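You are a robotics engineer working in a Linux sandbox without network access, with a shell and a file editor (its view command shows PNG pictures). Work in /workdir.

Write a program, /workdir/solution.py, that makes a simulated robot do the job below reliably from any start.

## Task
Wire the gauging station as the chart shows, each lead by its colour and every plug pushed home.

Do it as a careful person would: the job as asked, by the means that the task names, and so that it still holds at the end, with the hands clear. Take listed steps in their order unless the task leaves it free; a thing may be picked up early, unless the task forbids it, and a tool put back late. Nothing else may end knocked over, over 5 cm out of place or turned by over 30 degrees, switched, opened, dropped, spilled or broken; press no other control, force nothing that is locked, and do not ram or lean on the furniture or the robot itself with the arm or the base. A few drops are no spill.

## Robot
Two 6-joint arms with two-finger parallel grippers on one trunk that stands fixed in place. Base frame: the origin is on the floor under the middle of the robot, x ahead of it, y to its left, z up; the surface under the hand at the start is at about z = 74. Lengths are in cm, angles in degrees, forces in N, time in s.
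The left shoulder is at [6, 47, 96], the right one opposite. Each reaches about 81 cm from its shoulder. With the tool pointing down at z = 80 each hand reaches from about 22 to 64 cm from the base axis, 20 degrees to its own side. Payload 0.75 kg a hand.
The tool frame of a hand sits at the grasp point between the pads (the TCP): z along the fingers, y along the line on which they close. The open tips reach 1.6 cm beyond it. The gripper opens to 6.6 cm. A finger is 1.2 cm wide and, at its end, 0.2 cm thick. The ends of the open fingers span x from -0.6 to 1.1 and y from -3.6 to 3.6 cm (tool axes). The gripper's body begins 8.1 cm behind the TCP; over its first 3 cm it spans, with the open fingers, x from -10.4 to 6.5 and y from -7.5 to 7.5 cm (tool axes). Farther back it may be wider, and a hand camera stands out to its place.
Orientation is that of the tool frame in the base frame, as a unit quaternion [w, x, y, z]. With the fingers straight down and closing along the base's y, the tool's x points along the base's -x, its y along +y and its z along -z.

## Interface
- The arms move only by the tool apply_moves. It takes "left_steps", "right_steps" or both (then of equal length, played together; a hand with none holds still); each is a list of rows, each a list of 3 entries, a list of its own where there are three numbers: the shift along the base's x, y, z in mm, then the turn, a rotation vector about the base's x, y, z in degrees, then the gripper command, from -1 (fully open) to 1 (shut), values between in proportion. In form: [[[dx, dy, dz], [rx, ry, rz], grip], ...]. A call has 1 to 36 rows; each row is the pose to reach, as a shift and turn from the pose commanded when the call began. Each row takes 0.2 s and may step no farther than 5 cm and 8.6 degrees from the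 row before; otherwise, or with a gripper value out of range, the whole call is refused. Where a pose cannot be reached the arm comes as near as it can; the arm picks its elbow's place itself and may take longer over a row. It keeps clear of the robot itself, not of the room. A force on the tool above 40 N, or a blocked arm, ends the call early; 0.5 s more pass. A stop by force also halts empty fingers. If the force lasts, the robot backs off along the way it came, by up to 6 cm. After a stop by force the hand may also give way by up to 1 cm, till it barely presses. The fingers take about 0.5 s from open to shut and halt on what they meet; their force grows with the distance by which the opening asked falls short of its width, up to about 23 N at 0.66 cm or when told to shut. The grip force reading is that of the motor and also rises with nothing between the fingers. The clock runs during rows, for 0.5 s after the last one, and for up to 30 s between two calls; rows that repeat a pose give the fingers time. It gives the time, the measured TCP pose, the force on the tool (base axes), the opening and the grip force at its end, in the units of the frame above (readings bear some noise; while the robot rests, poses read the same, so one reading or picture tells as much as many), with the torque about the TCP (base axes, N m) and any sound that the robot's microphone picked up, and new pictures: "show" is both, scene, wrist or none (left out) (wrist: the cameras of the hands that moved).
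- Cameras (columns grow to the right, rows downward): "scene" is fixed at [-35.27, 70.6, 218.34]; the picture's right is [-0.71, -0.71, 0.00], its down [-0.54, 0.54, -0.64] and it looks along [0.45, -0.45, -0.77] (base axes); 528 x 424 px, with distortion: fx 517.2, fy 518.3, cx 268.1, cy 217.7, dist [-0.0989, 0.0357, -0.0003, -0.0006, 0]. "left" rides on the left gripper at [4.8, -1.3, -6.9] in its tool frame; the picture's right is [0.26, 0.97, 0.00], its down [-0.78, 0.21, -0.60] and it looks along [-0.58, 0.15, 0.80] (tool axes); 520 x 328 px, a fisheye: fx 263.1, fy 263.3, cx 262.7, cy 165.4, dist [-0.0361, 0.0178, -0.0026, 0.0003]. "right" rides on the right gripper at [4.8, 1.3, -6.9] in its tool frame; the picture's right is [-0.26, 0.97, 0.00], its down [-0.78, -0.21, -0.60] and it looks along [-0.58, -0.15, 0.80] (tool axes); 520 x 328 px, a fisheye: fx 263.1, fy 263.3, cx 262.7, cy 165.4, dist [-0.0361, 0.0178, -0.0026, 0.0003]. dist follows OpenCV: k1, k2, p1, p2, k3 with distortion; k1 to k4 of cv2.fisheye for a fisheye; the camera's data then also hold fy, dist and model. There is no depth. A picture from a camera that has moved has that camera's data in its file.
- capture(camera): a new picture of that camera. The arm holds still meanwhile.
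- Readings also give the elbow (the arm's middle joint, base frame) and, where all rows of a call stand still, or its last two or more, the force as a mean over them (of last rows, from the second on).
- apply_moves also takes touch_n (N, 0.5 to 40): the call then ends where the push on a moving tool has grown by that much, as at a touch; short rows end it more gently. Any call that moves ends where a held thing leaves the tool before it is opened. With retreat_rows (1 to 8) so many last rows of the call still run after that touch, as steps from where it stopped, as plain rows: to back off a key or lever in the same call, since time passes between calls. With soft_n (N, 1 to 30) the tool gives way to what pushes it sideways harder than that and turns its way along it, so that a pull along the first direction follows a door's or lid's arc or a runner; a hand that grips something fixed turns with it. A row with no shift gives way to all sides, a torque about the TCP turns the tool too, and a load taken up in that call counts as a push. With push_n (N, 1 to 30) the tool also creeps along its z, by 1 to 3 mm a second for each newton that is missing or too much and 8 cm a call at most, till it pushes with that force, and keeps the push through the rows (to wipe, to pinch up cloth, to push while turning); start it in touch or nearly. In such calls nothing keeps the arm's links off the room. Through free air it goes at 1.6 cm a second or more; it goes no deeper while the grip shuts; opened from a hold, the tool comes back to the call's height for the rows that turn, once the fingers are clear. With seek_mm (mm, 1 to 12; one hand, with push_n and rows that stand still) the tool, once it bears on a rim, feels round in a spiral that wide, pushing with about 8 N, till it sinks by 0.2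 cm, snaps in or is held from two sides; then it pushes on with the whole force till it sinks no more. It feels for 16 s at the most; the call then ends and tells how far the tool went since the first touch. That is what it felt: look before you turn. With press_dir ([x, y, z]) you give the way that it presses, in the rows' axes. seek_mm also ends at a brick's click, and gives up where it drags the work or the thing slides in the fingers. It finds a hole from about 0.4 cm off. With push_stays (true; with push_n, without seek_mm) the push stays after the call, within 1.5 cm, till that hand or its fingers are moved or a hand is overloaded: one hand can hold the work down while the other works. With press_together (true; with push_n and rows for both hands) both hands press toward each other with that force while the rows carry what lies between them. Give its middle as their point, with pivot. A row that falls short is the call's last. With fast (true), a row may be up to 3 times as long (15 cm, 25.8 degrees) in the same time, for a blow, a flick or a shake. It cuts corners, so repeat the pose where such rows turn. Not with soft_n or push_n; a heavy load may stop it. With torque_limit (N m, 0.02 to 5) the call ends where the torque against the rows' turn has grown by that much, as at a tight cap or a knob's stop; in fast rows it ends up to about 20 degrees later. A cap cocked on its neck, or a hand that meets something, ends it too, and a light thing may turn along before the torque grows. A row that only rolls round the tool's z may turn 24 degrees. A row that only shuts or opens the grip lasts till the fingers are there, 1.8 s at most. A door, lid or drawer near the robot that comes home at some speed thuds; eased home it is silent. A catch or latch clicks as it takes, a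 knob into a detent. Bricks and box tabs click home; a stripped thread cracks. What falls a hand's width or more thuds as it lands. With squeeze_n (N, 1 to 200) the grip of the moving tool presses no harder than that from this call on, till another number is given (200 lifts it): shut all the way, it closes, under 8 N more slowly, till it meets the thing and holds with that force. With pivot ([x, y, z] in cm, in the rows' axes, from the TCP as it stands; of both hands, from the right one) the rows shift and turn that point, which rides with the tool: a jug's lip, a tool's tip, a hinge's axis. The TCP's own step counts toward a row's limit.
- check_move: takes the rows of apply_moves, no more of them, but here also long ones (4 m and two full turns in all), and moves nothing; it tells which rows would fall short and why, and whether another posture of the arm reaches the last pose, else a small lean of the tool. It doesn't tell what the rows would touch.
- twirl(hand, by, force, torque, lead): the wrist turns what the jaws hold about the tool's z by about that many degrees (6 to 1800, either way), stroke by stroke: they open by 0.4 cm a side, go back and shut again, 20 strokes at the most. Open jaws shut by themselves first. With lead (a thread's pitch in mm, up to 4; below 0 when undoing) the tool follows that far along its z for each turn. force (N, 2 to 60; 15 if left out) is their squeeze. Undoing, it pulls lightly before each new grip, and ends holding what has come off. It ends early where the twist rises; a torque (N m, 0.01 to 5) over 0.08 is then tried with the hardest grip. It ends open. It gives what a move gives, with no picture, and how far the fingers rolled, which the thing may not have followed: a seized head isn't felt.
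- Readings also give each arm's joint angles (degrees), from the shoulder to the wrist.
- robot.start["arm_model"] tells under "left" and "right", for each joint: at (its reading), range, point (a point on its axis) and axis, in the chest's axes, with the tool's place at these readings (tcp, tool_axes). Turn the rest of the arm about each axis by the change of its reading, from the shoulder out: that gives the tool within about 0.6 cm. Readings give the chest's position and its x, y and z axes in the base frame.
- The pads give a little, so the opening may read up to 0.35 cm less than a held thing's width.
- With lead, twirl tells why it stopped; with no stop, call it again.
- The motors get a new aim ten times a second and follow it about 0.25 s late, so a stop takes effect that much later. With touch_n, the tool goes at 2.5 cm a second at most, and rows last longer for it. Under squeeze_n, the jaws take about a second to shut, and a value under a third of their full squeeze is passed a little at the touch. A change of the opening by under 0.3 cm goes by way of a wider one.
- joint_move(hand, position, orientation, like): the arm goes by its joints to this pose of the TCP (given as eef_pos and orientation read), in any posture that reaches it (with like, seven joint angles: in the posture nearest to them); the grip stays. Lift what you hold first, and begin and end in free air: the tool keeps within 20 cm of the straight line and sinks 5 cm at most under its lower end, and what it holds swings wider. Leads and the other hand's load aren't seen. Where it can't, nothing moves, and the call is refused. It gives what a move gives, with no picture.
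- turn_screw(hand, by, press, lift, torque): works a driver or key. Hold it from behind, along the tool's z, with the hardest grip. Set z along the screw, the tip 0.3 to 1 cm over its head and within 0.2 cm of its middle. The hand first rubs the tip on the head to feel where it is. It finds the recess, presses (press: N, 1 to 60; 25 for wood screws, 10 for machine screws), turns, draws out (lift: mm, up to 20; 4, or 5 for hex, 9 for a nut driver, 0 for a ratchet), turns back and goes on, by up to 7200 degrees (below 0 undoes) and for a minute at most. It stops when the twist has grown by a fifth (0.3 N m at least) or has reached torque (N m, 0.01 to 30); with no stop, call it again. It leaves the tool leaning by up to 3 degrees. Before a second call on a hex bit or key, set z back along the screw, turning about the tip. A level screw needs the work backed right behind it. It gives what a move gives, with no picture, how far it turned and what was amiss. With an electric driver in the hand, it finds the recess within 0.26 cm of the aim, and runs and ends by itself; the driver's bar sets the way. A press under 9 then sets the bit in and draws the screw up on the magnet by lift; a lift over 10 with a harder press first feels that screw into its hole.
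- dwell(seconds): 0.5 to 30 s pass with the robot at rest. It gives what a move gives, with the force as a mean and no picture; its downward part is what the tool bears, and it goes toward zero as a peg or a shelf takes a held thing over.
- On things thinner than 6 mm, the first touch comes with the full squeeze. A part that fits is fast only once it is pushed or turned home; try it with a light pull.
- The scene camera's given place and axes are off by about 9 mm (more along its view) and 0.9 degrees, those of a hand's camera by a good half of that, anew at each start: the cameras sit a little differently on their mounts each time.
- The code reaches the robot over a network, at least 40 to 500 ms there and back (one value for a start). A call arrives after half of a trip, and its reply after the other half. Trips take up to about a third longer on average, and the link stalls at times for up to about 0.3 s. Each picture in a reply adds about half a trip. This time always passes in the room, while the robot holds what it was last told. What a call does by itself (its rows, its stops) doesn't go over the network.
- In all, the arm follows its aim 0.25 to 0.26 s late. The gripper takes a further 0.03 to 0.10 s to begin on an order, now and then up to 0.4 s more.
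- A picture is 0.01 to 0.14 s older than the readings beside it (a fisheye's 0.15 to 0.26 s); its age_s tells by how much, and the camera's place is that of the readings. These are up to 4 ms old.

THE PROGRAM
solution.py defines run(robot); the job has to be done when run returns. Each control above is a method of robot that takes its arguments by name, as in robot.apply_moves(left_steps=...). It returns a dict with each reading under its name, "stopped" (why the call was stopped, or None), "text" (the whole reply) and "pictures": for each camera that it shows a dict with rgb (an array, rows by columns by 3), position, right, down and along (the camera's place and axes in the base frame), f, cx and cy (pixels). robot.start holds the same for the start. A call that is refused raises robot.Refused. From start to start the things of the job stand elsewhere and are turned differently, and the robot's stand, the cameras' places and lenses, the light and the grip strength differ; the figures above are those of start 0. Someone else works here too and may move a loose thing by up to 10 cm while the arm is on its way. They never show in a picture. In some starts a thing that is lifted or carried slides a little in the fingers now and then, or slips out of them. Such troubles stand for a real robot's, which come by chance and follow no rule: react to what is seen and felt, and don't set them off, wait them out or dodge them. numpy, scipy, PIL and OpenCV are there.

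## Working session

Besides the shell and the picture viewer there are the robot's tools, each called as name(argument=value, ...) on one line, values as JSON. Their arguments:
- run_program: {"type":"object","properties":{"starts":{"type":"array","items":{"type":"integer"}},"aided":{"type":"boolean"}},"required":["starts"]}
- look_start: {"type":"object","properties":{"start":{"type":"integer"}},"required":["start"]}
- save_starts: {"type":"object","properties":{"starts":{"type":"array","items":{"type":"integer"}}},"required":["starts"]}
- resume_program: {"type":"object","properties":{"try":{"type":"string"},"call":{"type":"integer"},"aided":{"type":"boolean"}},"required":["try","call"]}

Start 0 reads:
t: 0.0
left_eef_pos: [34.31, 8.17, 102.73]
left_orientation: [-0.005, 0.002, 1.0, 0.008]
left_wrist_force: [0.7, -0.9, 1.1]
left_torque: [0.0, -0.02, -0.04]
left_width: 6.59
left_gripper_force: 0.0
left_joint angles: [53.9, 26.1, 0.0, 59.4, 0.0, 95.6, 53.6]
left_elbow: [16.91, 32.0, 120.3]
right_eef_pos: [34.53, -23.5, 104.78]
right_orientation: [-0.006, -0.001, 1.0, -0.005]
right_wrist_force: [0.4, 0.7, -0.3]
right_torque: [0.04, 0.01, -0.01]
right_width: 6.59
right_gripper_force: 0.1
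right_joint angles: [39.5, 2.6, 0.0, 89.3, 0.0, 89.1, 39.3]
right_elbow: [11.6, -42.4, 125.71]
chest position: [-0.02, -0.01, 96.01]
chest axes: [[1.0, 0.0, 0.0], [0.0, 1.0, 0.0], [0.0, 0.0, 1.0]]
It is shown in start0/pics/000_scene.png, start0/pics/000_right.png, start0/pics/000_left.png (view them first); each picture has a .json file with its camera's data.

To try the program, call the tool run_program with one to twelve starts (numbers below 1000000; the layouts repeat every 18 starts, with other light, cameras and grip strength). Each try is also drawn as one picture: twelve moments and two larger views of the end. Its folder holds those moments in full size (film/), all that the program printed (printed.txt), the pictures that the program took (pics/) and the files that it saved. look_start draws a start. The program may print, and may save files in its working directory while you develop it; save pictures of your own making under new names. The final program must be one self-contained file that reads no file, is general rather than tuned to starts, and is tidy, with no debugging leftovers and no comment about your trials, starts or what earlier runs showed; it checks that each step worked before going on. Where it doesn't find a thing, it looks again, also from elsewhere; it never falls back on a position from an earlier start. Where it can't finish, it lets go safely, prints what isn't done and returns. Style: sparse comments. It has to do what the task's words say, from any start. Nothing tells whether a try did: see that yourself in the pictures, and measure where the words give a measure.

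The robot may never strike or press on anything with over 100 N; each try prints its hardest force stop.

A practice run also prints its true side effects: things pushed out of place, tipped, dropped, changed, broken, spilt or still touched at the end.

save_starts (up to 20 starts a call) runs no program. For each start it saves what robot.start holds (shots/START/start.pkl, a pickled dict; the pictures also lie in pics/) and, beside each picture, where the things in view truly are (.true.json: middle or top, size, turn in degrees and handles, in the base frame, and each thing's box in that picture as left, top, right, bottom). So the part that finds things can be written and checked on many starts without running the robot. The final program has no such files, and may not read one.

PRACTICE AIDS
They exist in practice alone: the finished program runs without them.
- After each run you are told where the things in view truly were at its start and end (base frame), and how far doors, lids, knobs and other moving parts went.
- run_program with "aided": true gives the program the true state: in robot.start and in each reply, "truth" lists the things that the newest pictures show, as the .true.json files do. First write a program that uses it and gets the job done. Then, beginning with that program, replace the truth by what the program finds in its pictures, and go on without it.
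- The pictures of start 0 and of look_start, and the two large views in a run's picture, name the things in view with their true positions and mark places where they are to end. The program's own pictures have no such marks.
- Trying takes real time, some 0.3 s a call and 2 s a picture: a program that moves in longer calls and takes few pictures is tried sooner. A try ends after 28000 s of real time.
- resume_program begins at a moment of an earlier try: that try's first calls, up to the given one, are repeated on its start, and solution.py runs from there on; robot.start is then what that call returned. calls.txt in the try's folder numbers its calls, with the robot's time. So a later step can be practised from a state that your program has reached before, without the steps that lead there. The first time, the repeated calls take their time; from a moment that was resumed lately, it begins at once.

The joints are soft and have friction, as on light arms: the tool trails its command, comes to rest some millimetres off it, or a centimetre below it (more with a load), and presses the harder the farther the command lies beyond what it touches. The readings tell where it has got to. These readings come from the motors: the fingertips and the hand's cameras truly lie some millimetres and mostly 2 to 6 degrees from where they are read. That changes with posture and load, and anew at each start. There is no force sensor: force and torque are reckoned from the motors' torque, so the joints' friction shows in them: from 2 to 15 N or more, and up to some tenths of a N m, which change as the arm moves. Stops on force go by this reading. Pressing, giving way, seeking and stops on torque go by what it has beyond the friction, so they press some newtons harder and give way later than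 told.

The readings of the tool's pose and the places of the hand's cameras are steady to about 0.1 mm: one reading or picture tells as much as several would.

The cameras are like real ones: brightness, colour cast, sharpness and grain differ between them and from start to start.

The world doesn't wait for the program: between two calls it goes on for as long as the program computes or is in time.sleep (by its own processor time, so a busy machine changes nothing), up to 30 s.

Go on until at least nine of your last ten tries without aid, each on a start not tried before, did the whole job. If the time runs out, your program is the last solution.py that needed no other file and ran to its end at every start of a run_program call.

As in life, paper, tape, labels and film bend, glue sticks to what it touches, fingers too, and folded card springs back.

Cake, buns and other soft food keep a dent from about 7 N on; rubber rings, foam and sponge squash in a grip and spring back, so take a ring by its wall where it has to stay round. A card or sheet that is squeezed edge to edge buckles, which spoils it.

```bash
cd /workdir; ls -laR . | head -50; cat start0/pics/*.json; nproc; python3 -c "import cv2, scipy, numpy, sys; print(cv2.__version__, scipy.__version__, numpy.__version__, sys.version)"
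```

```text
.:
total 16
drwxr-xr-x  4 agent agent 4096 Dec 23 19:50 .
drwxr-xr-x 22 root  root  4096 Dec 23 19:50 ..
drwxr-xr-x  2 agent agent 4096 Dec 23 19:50 pics
drwxr-xr-x  3 agent agent 4096 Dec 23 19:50 start0

./pics:
total 8
drwxr-xr-x 2 agent agent 4096 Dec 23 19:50 .
drwxr-xr-x 4 agent agent 4096 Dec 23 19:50 ..

./start0:
total 12
drwxr-xr-x 3 agent agent 4096 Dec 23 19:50 .
drwxr-xr-x 4 agent agent 4096 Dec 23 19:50 ..
drwxr-xr-x 2 agent agent 4096 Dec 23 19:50 pics

./start0/pics:
total 880
drwxr-xr-x 2 agent agent   4096 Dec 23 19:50 .
drwxr-xr-x 3 agent agent   4096 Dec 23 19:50 ..
-rw-r--r-- 1 agent agent    269 Jan  1  1970 000_left.json
-rw-r--r-- 1 agent agent 288684 Jan  1  1970 000_left.png
-rw-r--r-- 1 agent agent    275 Jan  1  1970 000_right.json
-rw-r--r-- 1 agent agent 289892 Jan  1  1970 000_right.png
-rw-r--r-- 1 agent agent    277 Jan  1  1970 000_scene.json
-rw-r--r-- 1 agent agent 295946 Jan  1  1970 000_scene.png
{"position": [29.57, 6.8, 109.67], "right": [-0.2508, 0.9679, 0.0167], "down": [0.7818, 0.1924, 0.593], "along": [0.5708, 0.1618, -0.805], "f": 263.1, "cx": 262.7, "cy": 165.4, "fy": 263.3, "dist": [-0.0361, 0.0178, -0.0026, 0.0003], "model": "fisheye", "age_s": 0.229}{"position": [29.83, -22.2, 111.87], "right": [0.2541, 0.9671, -0.0132], "down": [0.7824, -0.1975, 0.5906], "along": [0.5686, -0.1604, -0.8069], "f": 263.1, "cx": 262.7, "cy": 165.4, "fy": 263.3, "dist": [-0.0361, 0.0178, -0.0026, 0.0003], "model": "fisheye", "age_s": 0.179}{"position": [-35.27, 70.6, 218.34], "right": [-0.7071, -0.7072, 0.0], "down": [-0.5423, 0.5422, -0.6418], "along": [0.4539, -0.4538, -0.7668], "f": 517.2, "cx": 268.1, "cy": 217.7, "fy": 518.3, "dist": [-0.0989, 0.0357, -0.0003, -0.0006, 0], "model": "radial", "age_s": 0.035}2
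4.12.0 1.16.1 2.3.5 3.13.15 (main, Aug  5 2026, 12:25:43) [GCC 15.3.0]
```

View /workdir/start0/pics/000_scene.png

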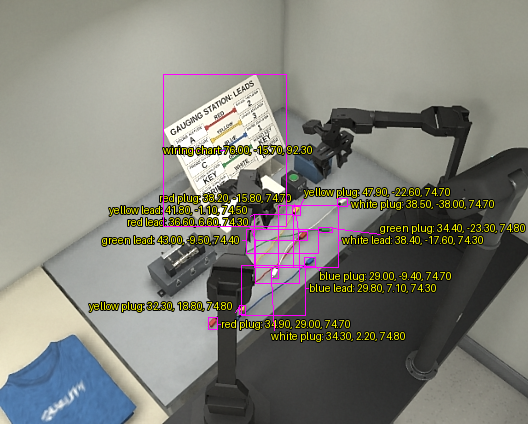

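View /workdir/start0/pics/000_right.png

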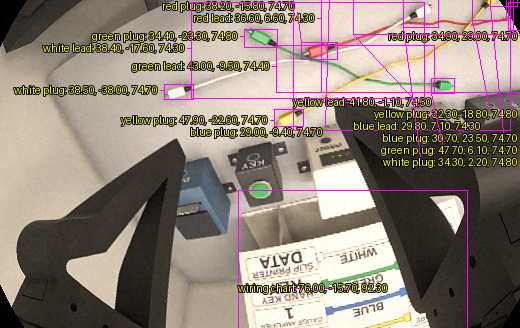

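View /workdir/start0/pics/000_left.png

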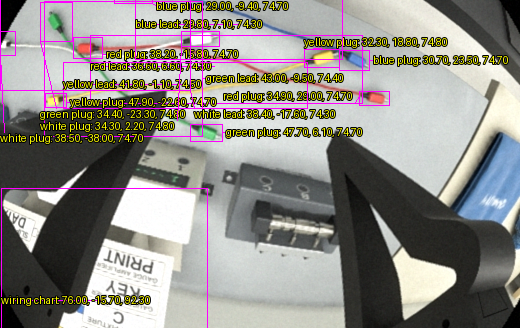

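save_starts(starts=[0,1,2,3,4,5,6,7,8,9,10,11,12,13,14,15,16,17])

```text
shots/0: start.pkl, pics/000_scene.true.json, pics/000_right.true.json, pics/000_left.true.json
shots/1: start.pkl, pics/000_scene.true.json, pics/000_right.true.json, pics/000_left.true.json
shots/2: start.pkl, pics/000_scene.true.json, pics/000_right.true.json, pics/000_left.true.json
shots/3: start.pkl, pics/000_scene.true.json, pics/000_right.true.json, pics/000_left.true.json
shots/4: start.pkl, pics/000_scene.true.json, pics/000_right.true.json, pics/000_left.true.json
shots/5: start.pkl, pics/000_scene.true.json, pics/000_right.true.json, pics/000_left.true.json
shots/6: start.pkl, pics/000_scene.true.json, pics/000_right.true.json, pics/000_left.true.json
shots/7: start.pkl, pics/000_scene.true.json, pics/000_right.true.json, pics/000_left.true.json
shots/8: start.pkl, pics/000_scene.true.json, pics/000_right.true.json, pics/000_left.true.json
shots/9: start.pkl, pics/000_scene.true.json, pics/000_right.true.json, pics/000_left.true.json
shots/10: start.pkl, pics/000_scene.true.json, pics/000_right.true.json, pics/000_left.true.json
shots/11: start.pkl, pics/000_scene.true.json, pics/000_right.true.json, pics/000_left.true.json
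shots/12: start.pkl, pics/000_scene.true.json, pics/000_right.true.json, pics/000_left.true.json
shots/13: start.pkl, pics/000_scene.true.json, pics/000_right.true.json, pics/000_left.true.json
shots/14: start.pkl, pics/000_scene.true.json, pics/000_right.true.json, pics/000_left.true.json
shots/15: start.pkl, pics/000_scene.true.json, pics/000_right.true.json, pics/000_left.true.json
shots/16: start.pkl, pics/000_scene.true.json, pics/000_right.true.json, pics/000_left.true.json
shots/17: start.pkl, pics/000_scene.true.json, pics/000_right.true.json, pics/000_left.true.json
```

```bash
cd /workdir; ls -R shots/0; cat shots/0/pics/000_scene.true.json; echo; cat shots/0/pics/000_left.true.json; python3 -c "
import pickle
d=pickle.load(open('shots/0/start.pkl','rb'))
for k,v in d.items():
    if k!='pictures': print(k, v)
for k,v in d['pictures'].items(): print(k, {a:(b if a!='rgb' else b.shape) for a,b in v.items()})
"
```

```text
shots/0:
pics
start.pkl

shots/0/pics:
000_left.json
000_left.png
000_left.true.json
000_right.json
000_right.png
000_right.true.json
000_scene.json
000_scene.png
000_scene.true.json
{"time_s": 0.0, "things": [{"name": "red lead", "centre": [36.6, 6.6, 74.3], "corners": [[35.3, 26.7, 74.7], [38.0, -13.6, 74.7], [38.0, -13.6, 74.7], [35.3, 26.7, 74.7]], "top_z": 74.7, "box": [255, 240, 299, 283]}, {"name": "red plug", "centre": [34.9, 29.0, 74.7], "size": [1.5, 1.5, 5.0], "yaw": -98.0, "tilt": 90, "foot_top_z": [74.0, 75.5], "box": [208, 317, 217, 329]}, {"name": "red plug", "centre": [38.2, -15.8, 74.7], "size": [1.5, 1.5, 5.0], "yaw": 7.0, "tilt": 90, "foot_top_z": [74.0, 75.5], "box": [298, 231, 307, 240]}, {"name": "yellow lead", "centre": [41.8, -1.1, 74.5], "corners": [[33.6, 17.0, 74.8], [47.4, -20.4, 74.7], [47.4, -20.4, 74.7], [33.6, 17.0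, 74.8]], "top_z": 74.8, "box": [254, 214, 293, 267]}, {"name": "yellow plug", "centre": [32.3, 18.8, 74.8], "size": [1.5, 1.5, 5.0], "yaw": 127.0, "tilt": 89, "foot_top_z": [74.0, 75.5], "box": [239, 305, 245, 314]}, {"name": "yellow plug", "centre": [47.9, -22.6, 74.7], "size": [1.5, 1.5, 5.0], "yaw": -61.0, "tilt": 90, "foot_top_z": [74.0, 75.5], "box": [292, 206, 300, 215]}, {"name": "blue lead", "centre": [29.8, 7.1, 74.3], "corners": [[29.2, -7.1, 74.7], [29.2, -7.1, 74.7], [30.5, 21.3, 74.7], [30.5, 21.3, 74.7]], "top_z": 74.8, "box": [241, 265, 305, 315]}, {"name": "blue plug", "centre": [30.7, 23.5, 74.7], "size": [1.5, 1.5, 5.0], "yaw": 69.0, "tilt": 90, "foot_top_z": [74.0, 75.5]}, {"name": "blue plug", "centre": [29.0, -9.4, 74.7], "size": [1.5, 1.5, 5.0], "yaw": -77.0, "tilt": 90, "foot_top_z": [74.0, 75.5], "box": [304, 257, 315, 266]}, {"name": "green lead", "centre": [43.0, -9.5, 74.4], "corners": [[36.0, -21.7, 74.8], [36.0, -21.7, 74.8], [47.3, 3.9, 74.7], [47.3, 3.9, 74.7]], "top_z": 74.8, "box": [246, 229, 318, 253]}, {"name": "green plug", "centre": [47.7, 6.1, 74.7], "size": [1.5, 1.5, 5.0], "yaw": -177.0, "tilt": 90, "foot_top_z": [74.0, 75.5]}, {"name": "green plug", "centre": [34.4, -23.3, 74.8], "size": [1.5, 1.5, 5.0], "yaw": -134.0, "tilt": 89, "foot_top_z": [74.0, 75.6], "box": [318, 227, 332, 232]}, {"name": "white lead", "centre": [38.4, -17.6, 74.3], "corners": [[35.1, 0.1, 74.8], [38.6, -35.7, 74.7], [38.6, -35.7, 74.7], [35.1, 0.1, 74.8]], "top_z": 74.8, "box": [278, 205, 338, 267]}, {"name": "white plug", "centre": [34.3, 2.2, 74.8], "size": [1.5, 1.5, 5.0], "yaw": 111.0, "tilt": 90, "foot_top_z": [74.0, 75.5], "box": [271, 267, 278, 278]}, {"name": "white plug", "centre": [38.5, -38.0, 74.7], "size": [1.5, 1.5, 5.0], "yaw": 128.0, "tilt":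 90, "foot_top_z": [74.0, 75.5], "box": [337, 198, 347, 206]}, {"name": "wiring chart", "centre": [76.0, -15.7, 92.3], "size": [42.0, 19.3, 36.5], "yaw": -89.0, "tilt": 0, "foot_top_z": [74.0, 110.5], "box": [163, 74, 286, 226]}]}
{"time_s": 0.0, "things": [{"name": "red lead", "centre": [36.6, 6.6, 74.3], "corners": [[35.3, 26.7, 74.7], [38.0, -13.6, 74.7], [38.0, -13.6, 74.7], [35.3, 26.7, 74.7]], "top_z": 74.7, "box": [90, 35, 362, 103]}, {"name": "red plug", "centre": [34.9, 29.0, 74.7], "size": [1.5, 1.5, 5.0], "yaw": -98.0, "tilt": 90, "foot_top_z": [74.0, 75.5], "box": [359, 91, 389, 105]}, {"name": "red plug", "centre": [38.2, -15.8, 74.7], "size": [1.5, 1.5, 5.0], "yaw": 7.0, "tilt": 90, "foot_top_z": [74.0, 75.5], "box": [73, 37, 102, 58]}, {"name": "yellow lead", "centre": [41.8, -1.1, 74.5], "corners": [[33.6, 17.0, 74.8], [47.4, -20.4, 74.7], [47.4, -20.4, 74.7], [33.6, 17.0, 74.8]], "top_z": 74.8, "box": [63, 62, 307, 108]}, {"name": "yellow plug", "centre": [32.3, 18.8, 74.8], "size": [1.5, 1.5, 5.0], "yaw": 127.0, "tilt": 89, "foot_top_z": [74.0, 75.5], "box": [304, 49, 339, 67]}, {"name": "yellow plug", "centre": [47.9, -22.6, 74.7], "size": [1.5, 1.5, 5.0], "yaw": -61.0, "tilt": 90, "foot_top_z": [74.0, 75.5], "box": [45, 93, 66, 107]}, {"name": "blue lead", "centre": [29.8, 7.1, 74.3], "corners": [[29.2, -7.1, 74.7], [29.2, -7.1, 74.7], [30.5, 21.3, 74.7], [30.5, 21.3, 74.7]], "top_z": 74.8, "box": [135, -15, 342, 59]}, {"name": "blue plug", "centre": [30.7, 23.5, 74.7], "size": [1.5, 1.5, 5.0], "yaw": 69.0, "tilt": 90, "foot_top_z": [74.0, 75.5], "box": [339, 50, 369, 70]}, {"name": "blue plug", "centre": [29.0, -9.4, 74.7], "size": [1.5, 1.5, 5.0], "yaw": -77.0, "tilt": 90, "foot_top_z": [74.0, 75.5], "box": [114, -21, 152, 3]}, {"name": "green lead",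 "centre": [43.0, -9.5, 74.4], "corners": [[36.0, -21.7, 74.8], [36.0, -21.7, 74.8], [47.3, 3.9, 74.7], [47.3, 3.9, 74.7]], "top_z": 74.8, "box": [44, 1, 202, 136]}, {"name": "green plug", "centre": [47.7, 6.1, 74.7], "size": [1.5, 1.5, 5.0], "yaw": -177.0, "tilt": 90, "foot_top_z": [74.0, 75.5], "box": [190, 124, 222, 141]}, {"name": "green plug", "centre": [34.4, -23.3, 74.8], "size": [1.5, 1.5, 5.0], "yaw": -134.0, "tilt": 89, "foot_top_z": [74.0, 75.6], "box": [40, 2, 72, 41]}, {"name": "white lead", "centre": [38.4, -17.6, 74.3], "corners": [[35.1, 0.1, 74.8], [38.6, -35.7, 74.7], [38.6, -35.7, 74.7], [35.1, 0.1, 74.8]], "top_z": 74.8, "box": [0, -10, 190, 90]}, {"name": "white plug", "centre": [34.3, 2.2, 74.8], "size": [1.5, 1.5, 5.0], "yaw": 111.0, "tilt": 90, "foot_top_z": [74.0, 75.5], "box": [181, 31, 219, 46]}, {"name": "white plug", "centre": [38.5, -38.0, 74.7], "size": [1.5, 1.5, 5.0], "yaw": 128.0, "tilt": 90, "foot_top_z": [74.0, 75.5], "box": [-7, 31, 15, 55]}, {"name": "wiring chart", "centre": [76.0, -15.7, 92.3], "size": [42.0, 19.3, 36.5], "yaw": -89.0, "tilt": 0, "foot_top_z": [74.0, 110.5], "box": [1, 188, 207, 409]}]}stopped None
text t: 0.0
left_eef_pos: [34.31, 8.17, 102.73]
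left_orientation: [-0.005, 0.002, 1.0, 0.008]
left_wrist_force: [0.7, -0.9, 1.1]
left_torque: [0.0, -0.02, -0.04]
left_width: 6.59
left_gripper_force: 0.0
left_joint angles: [53.9, 26.1, 0.0, 59.4, 0.0, 95.6, 53.6]
left_elbow: [16.91, 32.0, 120.3]
right_eef_pos: [34.53, -23.5, 104.78]
right_orientation: [-0.006, -0.001, 1.0, -0.005]
right_wrist_force: [0.4, 0.7, -0.3]
right_torque: [0.04, 0.01, -0.01]
right_width: 6.59
right_gripper_force: 0.1
right_joint angles: [39.5, 2.6, 0.0, 89.3, 0.0, 89.1, 39.3]
right_elbow: [11.6, -42.4, 125.71]
chest position: [-0.02, -0.01, 96.01]
chest axes: [[1.0, 0.0, 0.0], [0.0, 1.0, 0.0], [0.0, 0.0, 1.0]]
t 0.0
left_eef_pos [34.31, 8.17, 102.73]
left_orientation [-0.005, 0.002, 1.0, 0.008]
left_wrist_force [0.7, -0.9, 1.1]
left_torque [0.0, -0.02, -0.04]
left_width 6.59
left_gripper_force 0.0
left_joint angles [53.9, 26.1, 0.0, 59.4, 0.0, 95.6, 53.6]
left_elbow [16.91, 32.0, 120.3]
right_eef_pos [34.53, -23.5, 104.78]
right_orientation [-0.006, -0.001, 1.0, -0.005]
right_wrist_force [0.4, 0.7, -0.3]
right_torque [0.04, 0.01, -0.01]
right_width 6.59
right_gripper_force 0.1
right_joint angles [39.5, 2.6, 0.0, 89.3, 0.0, 89.1, 39.3]
right_elbow [11.6, -42.4, 125.71]
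chest position [-0.02, -0.01, 96.01]
chest axes [[1.0, 0.0, 0.0], [0.0, 1.0, 0.0], [0.0, 0.0, 1.0]]
arm_model {'left': {'at': [53.94, 26.05, 0.0, 59.43, -0.03, 95.6, 53.64], 'range': [[-175.0, 175.0], [-104.0, 70.0], [0.0, 0.0], [2.0, 178.0], [-175.0, 175.0], [-105.0, 126.0], [-175.0, 175.0]], 'point': [[6.0, 47.0, -4.81], [6.0, 47.0, 0.0], [6.0, 47.0, 0.0], [16.9, 32.02, 24.34], [28.64, 15.91, 25.91], [34.51, 7.85, 26.7], [34.4, 8.01, 16.23]], 'axis': [[0.0, 0.0, -1.0], [0.8084, 0.5886, 0.0], [0.0, 0.0, 0.0], [0.8084, 0.5886, 0.0], [-0.5868, 0.8059, -0.0788], [0.8084, 0.5886, 0.0005], [0.0107, -0.0156, 0.9998]], 'slides': [False, False, False, False, False, False, False], 'tcp': [34.3, 8.16, 6.73], 'tool_axes': [[-0.9999, 0.0044, 0.01], [0.0045, 0.9999, 0.0155], [-0.0099, 0.0156, -0.9998]]}, 'right': {'at': [39.51, 2.55, 0.0, 89.28, 0.0, 89.11, 39.33], 'range': [[-175.0, 175.0], [-104.0, 70.0], [0.0, 0.0], [2.0, 178.0], [-175.0, 175.0], [-105.0, 126.0], [-175.0, 175.0]], 'point': [[6.0, -47.0, -4.8], [6.0, -47.0, 0.0], [6.0, -47.0, 0.0], [11.62, -42.37, 29.71], [27.04, -29.65, 29.07], [34.75, -23.29, 28.75], [34.62, -23.4, 18.27]], 'axis': [[0.0, 0.0, 1.0], [-0.6362, 0.7715, 0.0], [0.0, 0.0, 0.0], [-0.6362, 0.7715, 0.0], [0.7711, 0.6359, -0.0319], [-0.6362, 0.7715, 0.0], [-0.0127, -0.0104, -0.9999]], 'slides': [False, False, False, False, False, False, False], 'tcp': [34.51, -23.5, 8.78], 'tool_axes': [[-0.9999, -0.0023, 0.0119], [-0.0024, 0.9999, -0.0104], [-0.0119, -0.0104, -0.9999]]}}
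scene {'position': array([-35.27,  70.6 , 218.34]), 'right': array([-0.7071, -0.7072,  0.    ]), 'down': array([-0.5423,  0.5422, -0.6418]), 'along': array([ 0.4539, -0.4538, -0.7668]), 'f': 517.2, 'cx': 268.1, 'cy': 217.7, 'fy': 518.3, 'dist': array([-0.0989,  0.0357, -0.0003, -0.0006,  0.    ]), 'model': 'radial', 'age_s': 0.035, 'rgb': (424, 528, 3)}
right {'position': array([ 29.83, -22.2 , 111.87]), 'right': array([ 0.2541,  0.9671, -0.0132]), 'down': array([ 0.7824, -0.1975,  0.5906]), 'along': array([ 0.5686, -0.1604, -0.8069]), 'f': 263.1, 'cx': 262.7, 'cy': 165.4, 'fy': 263.3, 'dist': array([-0.0361,  0.0178, -0.0026,  0.0003]), 'model': 'fisheye', 'age_s': 0.179, 'rgb': (328, 520, 3)}
left {'position': array([ 29.57,   6.8 , 109.67]), 'right': array([-0.2508,  0.9679,  0.0167]), 'down': array([0.7818, 0.1924, 0.593 ]), 'along': array([ 0.5708,  0.1618, -0.805 ]), 'f': 263.1, 'cx': 262.7, 'cy': 165.4, 'fy': 263.3, 'dist': array([-0.0361,  0.0178, -0.0026,  0.0003]), 'model': 'fisheye', 'age_s': 0.229, 'rgb': (328, 520, 3)}
```

```bash
cd /workdir; mkdir -p v; cat > mont.py <<'EOF'
import sys, cv2, numpy as np
def mont(files, out, cols=2, scale=1.0, crop=None, labels=None):
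    ims=[]
    for i,f in enumerate(files):
        im=cv2.imread(f) if isinstance(f,str) else f.copy()
        if crop: im=im[crop[1]:crop[3],crop[0]:crop[2]]
        if scale!=1: im=cv2.resize(im,None,fx=scale,fy=scale,interpolation=cv2.INTER_CUBIC if scale>1 else cv2.INTER_AREA)
        if labels: cv2.putText(im,str(labels[i]),(3,14),cv2.FONT_HERSHEY_SIMPLEX,0.5,(255,0,255),1)
        ims.append(im)
    h=max(i.shape[0] for i in ims); w=max(i.shape[1] for i in ims)
    rows=(len(ims)+cols-1)//cols
    M=np.zeros((rows*h,cols*w,3),np.uint8)
    for k,im in enumerate(ims):
        M[(k//cols)*h:(k//cols)*h+im.shape[0],(k%cols)*w:(k%cols)*w+im.shape[1]]=im
    cv2.imwrite(out,M)
EOF
python3 -c "
from mont import *
mont(['shots/0/pics/000_scene.png'],'v/a.png',1,4,crop=(120,60,400,340))
mont(['shots/0/pics/000_left.png','shots/0/pics/000_right.png'],'v/b.png',1,2.2)
mont(['shots/%d/pics/000_scene.png'%i for i in range(9)],'v/c.png',3,1.3,crop=(60,30,440,380),labels=range(9))
mont(['shots/%d/pics/000_scene.png'%i for i in range(9,18)],'v/d.png',3,1.3,crop=(60,30,440,380),labels=range(9,18))
"
```

```text
(no output)
```

View /workdir/v/a.png

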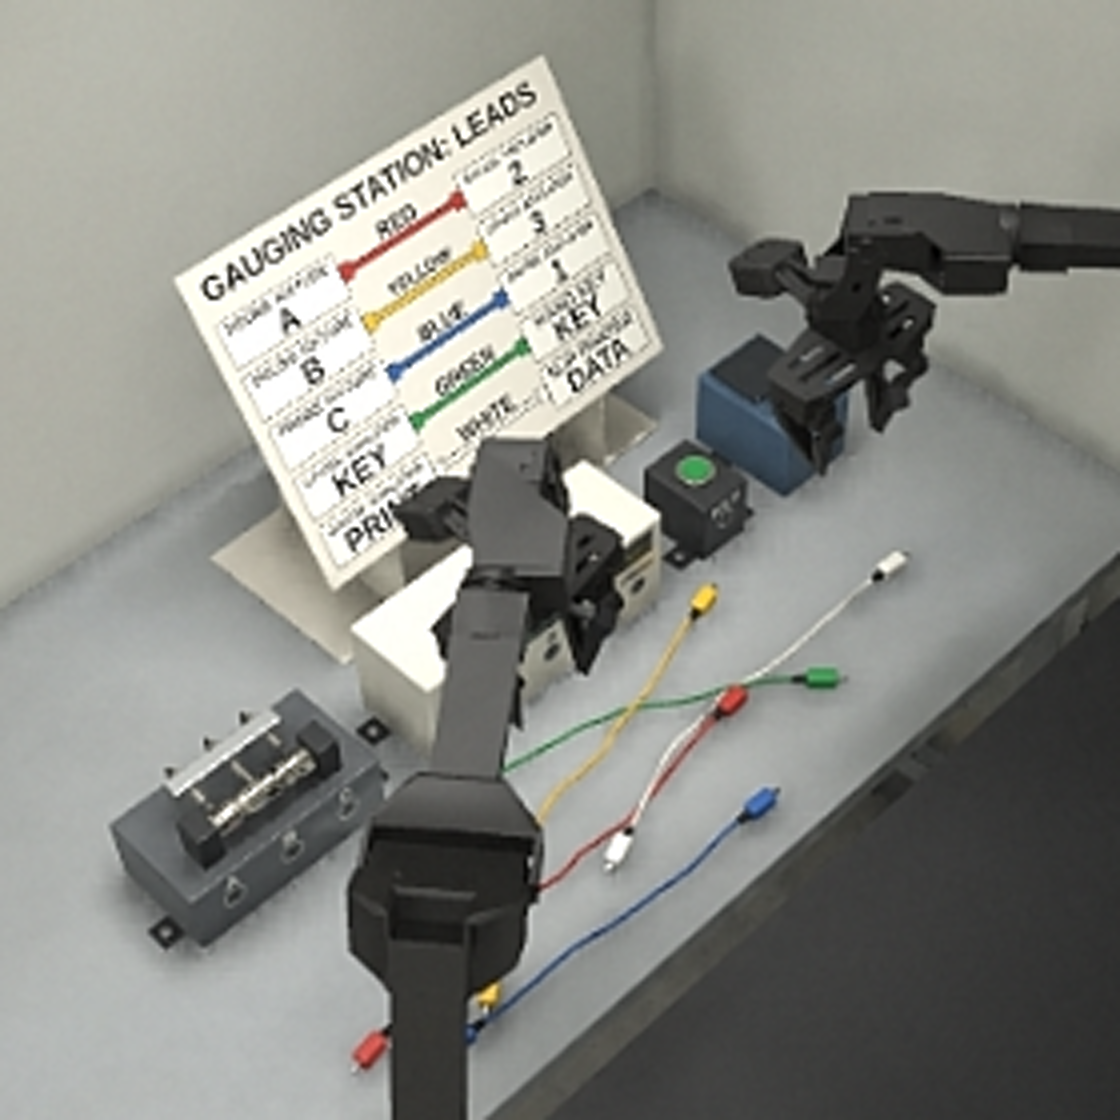

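View /workdir/v/b.png

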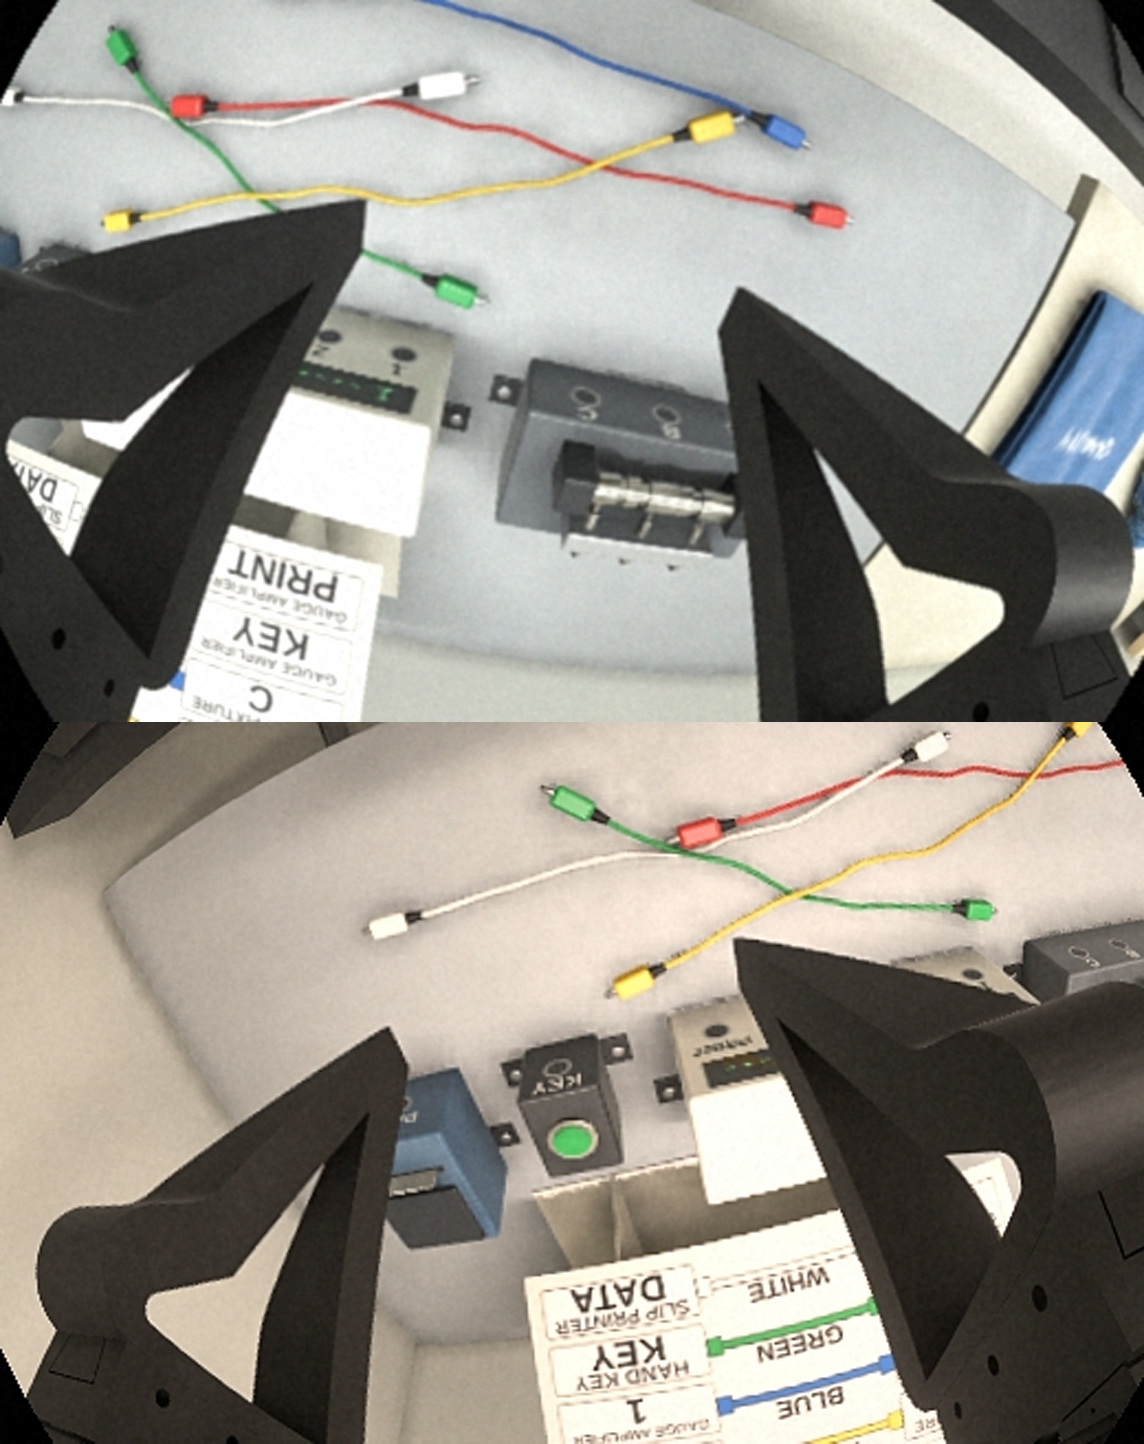

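View /workdir/v/c.png

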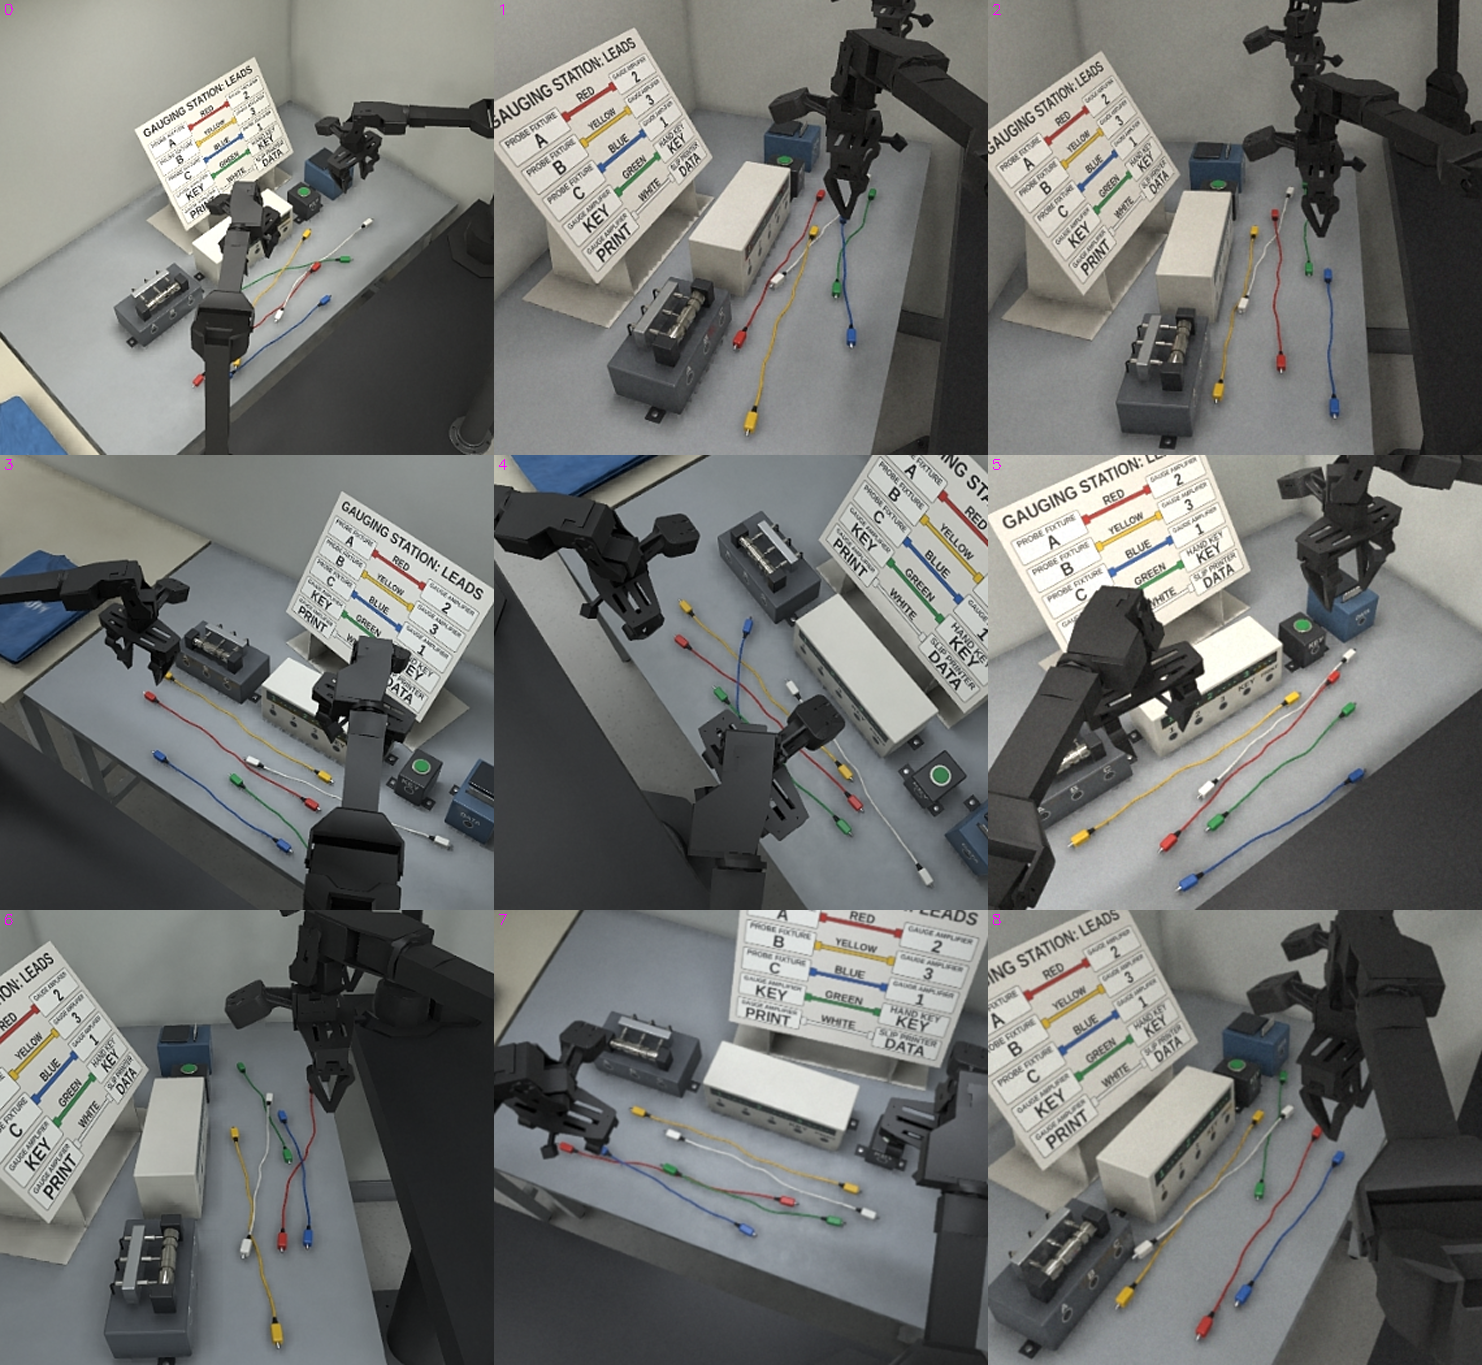

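View /workdir/v/d.png

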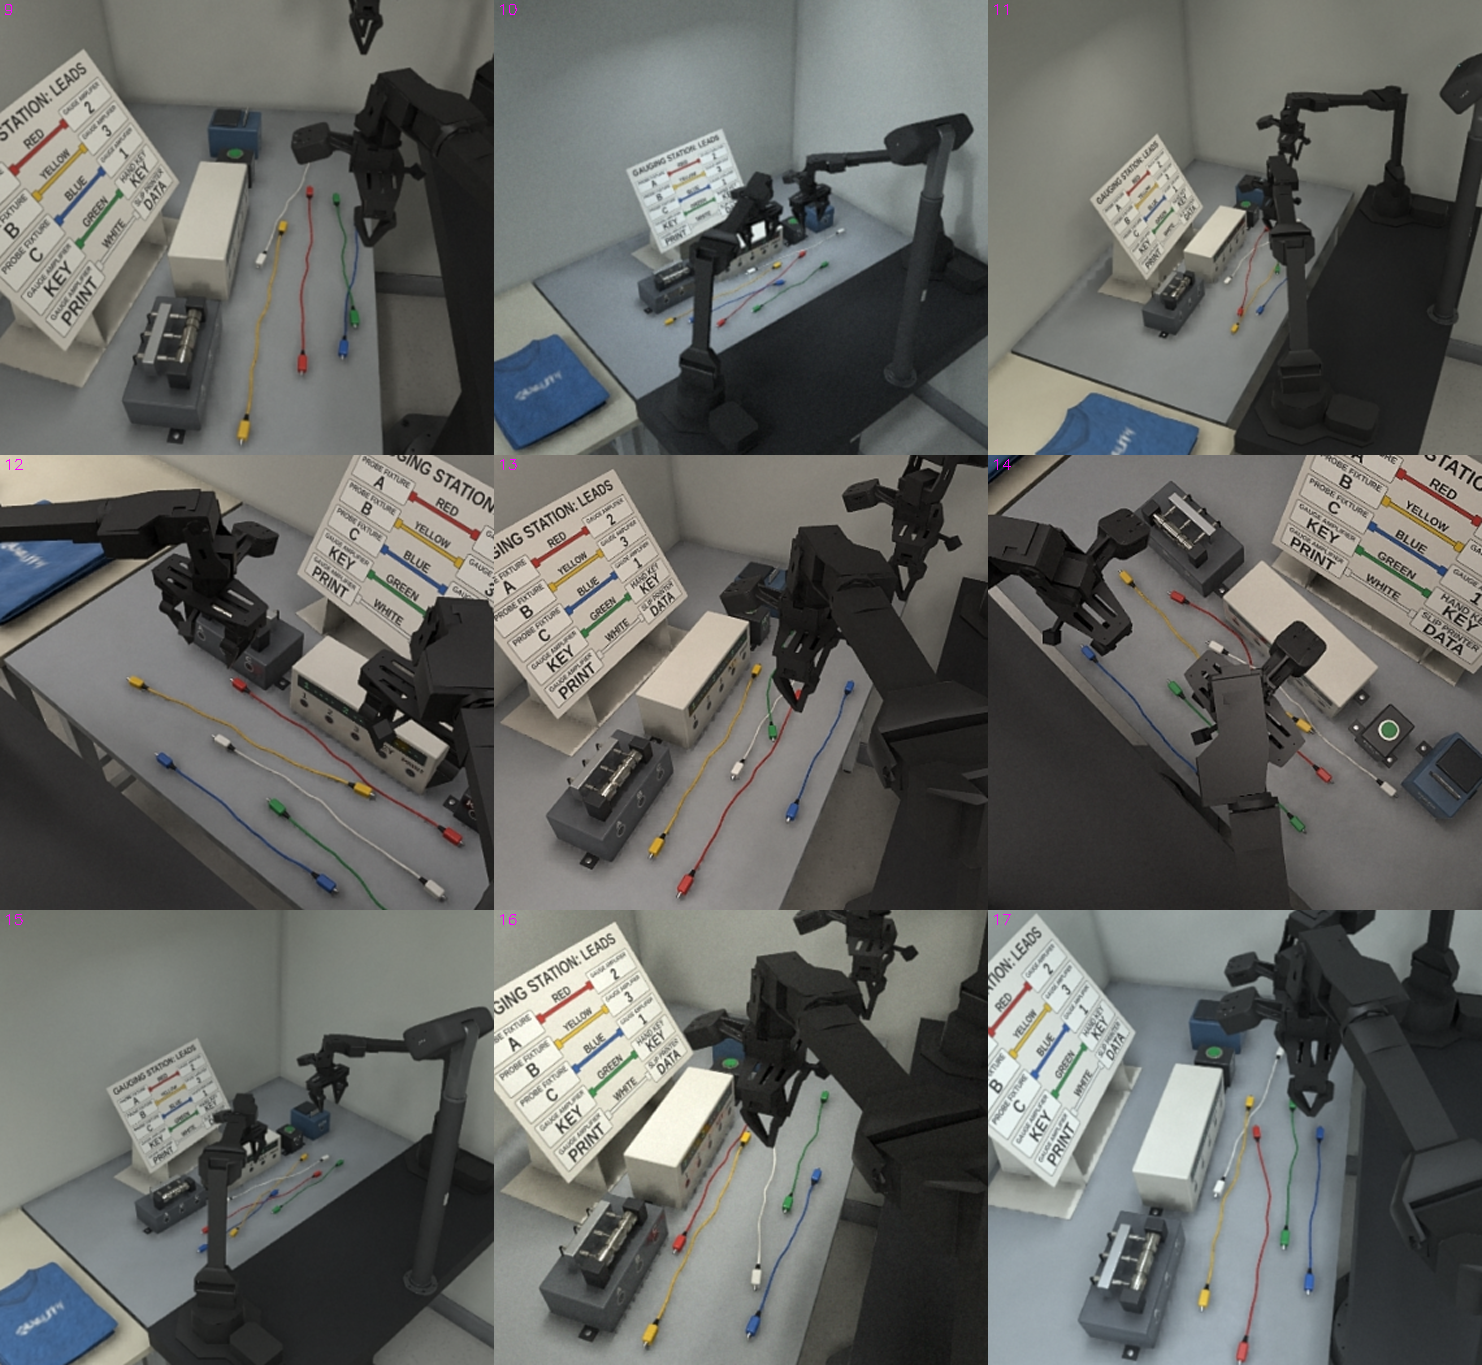

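```bash
cd /workdir; python3 -c "
from mont import *
fs=[];ls=[]
for i in range(1,10):
    for c in ['left','right']:
        fs.append('shots/%d/pics/000_%s.png'%(i,c)); ls.append('%d %s'%(i,c))
mont(fs[:12],'v/c.png',3,1.0,labels=ls)
"
python3 - <<'EOF'
import json,pickle,numpy as np
for i in range(18):
    d=pickle.load(open(f'/workdir/shots/{i}/start.pkl','rb'))
    T={}
    for c in ['scene','left','right']:
        for t in json.load(open(f'/workdir/shots/{i}/pics/000_{c}.true.json'))['things']:
            T[(t['name'],tuple(t['centre']))]=t
    names=set(k[0] for k in T)
    ch=[t for t in T.values() if t['name']=='wiring chart'][0]
    print(i,'chart',ch['centre'],ch['yaw'],'L',d['left_eef_pos'],'R',d['right_eef_pos'],'cam',d['pictures']['scene']['position'],d['pictures']['scene']['f'],d['pictures']['left']['f'],d['pictures']['left']['rgb'].shape,d['pictures']['scene']['rgb'].shape, [n for n in names if 'plug' not in n and 'lead' not in n and 'chart' not in n])
    s='   '
    for col in ['red','yellow','blue','green','white']:
        s+=col[0]+':'+' '.join('(%.0f,%.0f,%.1f)'%tuple(t['centre']) for t in T.values() if t['name']==col+' plug')+' '
    print(s)
EOF
```

```text
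0 chart [76.0, -15.7, 92.3] -89.0 L [34.31, 8.17, 102.73] R [34.53, -23.5, 104.78] cam [-35.27  70.6  218.34] 517.2 263.1 (328, 520, 3) (424, 528, 3) []
   r:(35,29,74.7) (38,-16,74.7) y:(32,19,74.8) (48,-23,74.7) b:(31,24,74.7) (29,-9,74.7) g:(48,6,74.7) (34,-23,74.8) w:(34,2,74.8) (38,-38,74.7) Traceback (most recent call last):
  File "<stdin>", line 9, in <module>
IndexError: list index out of range
```

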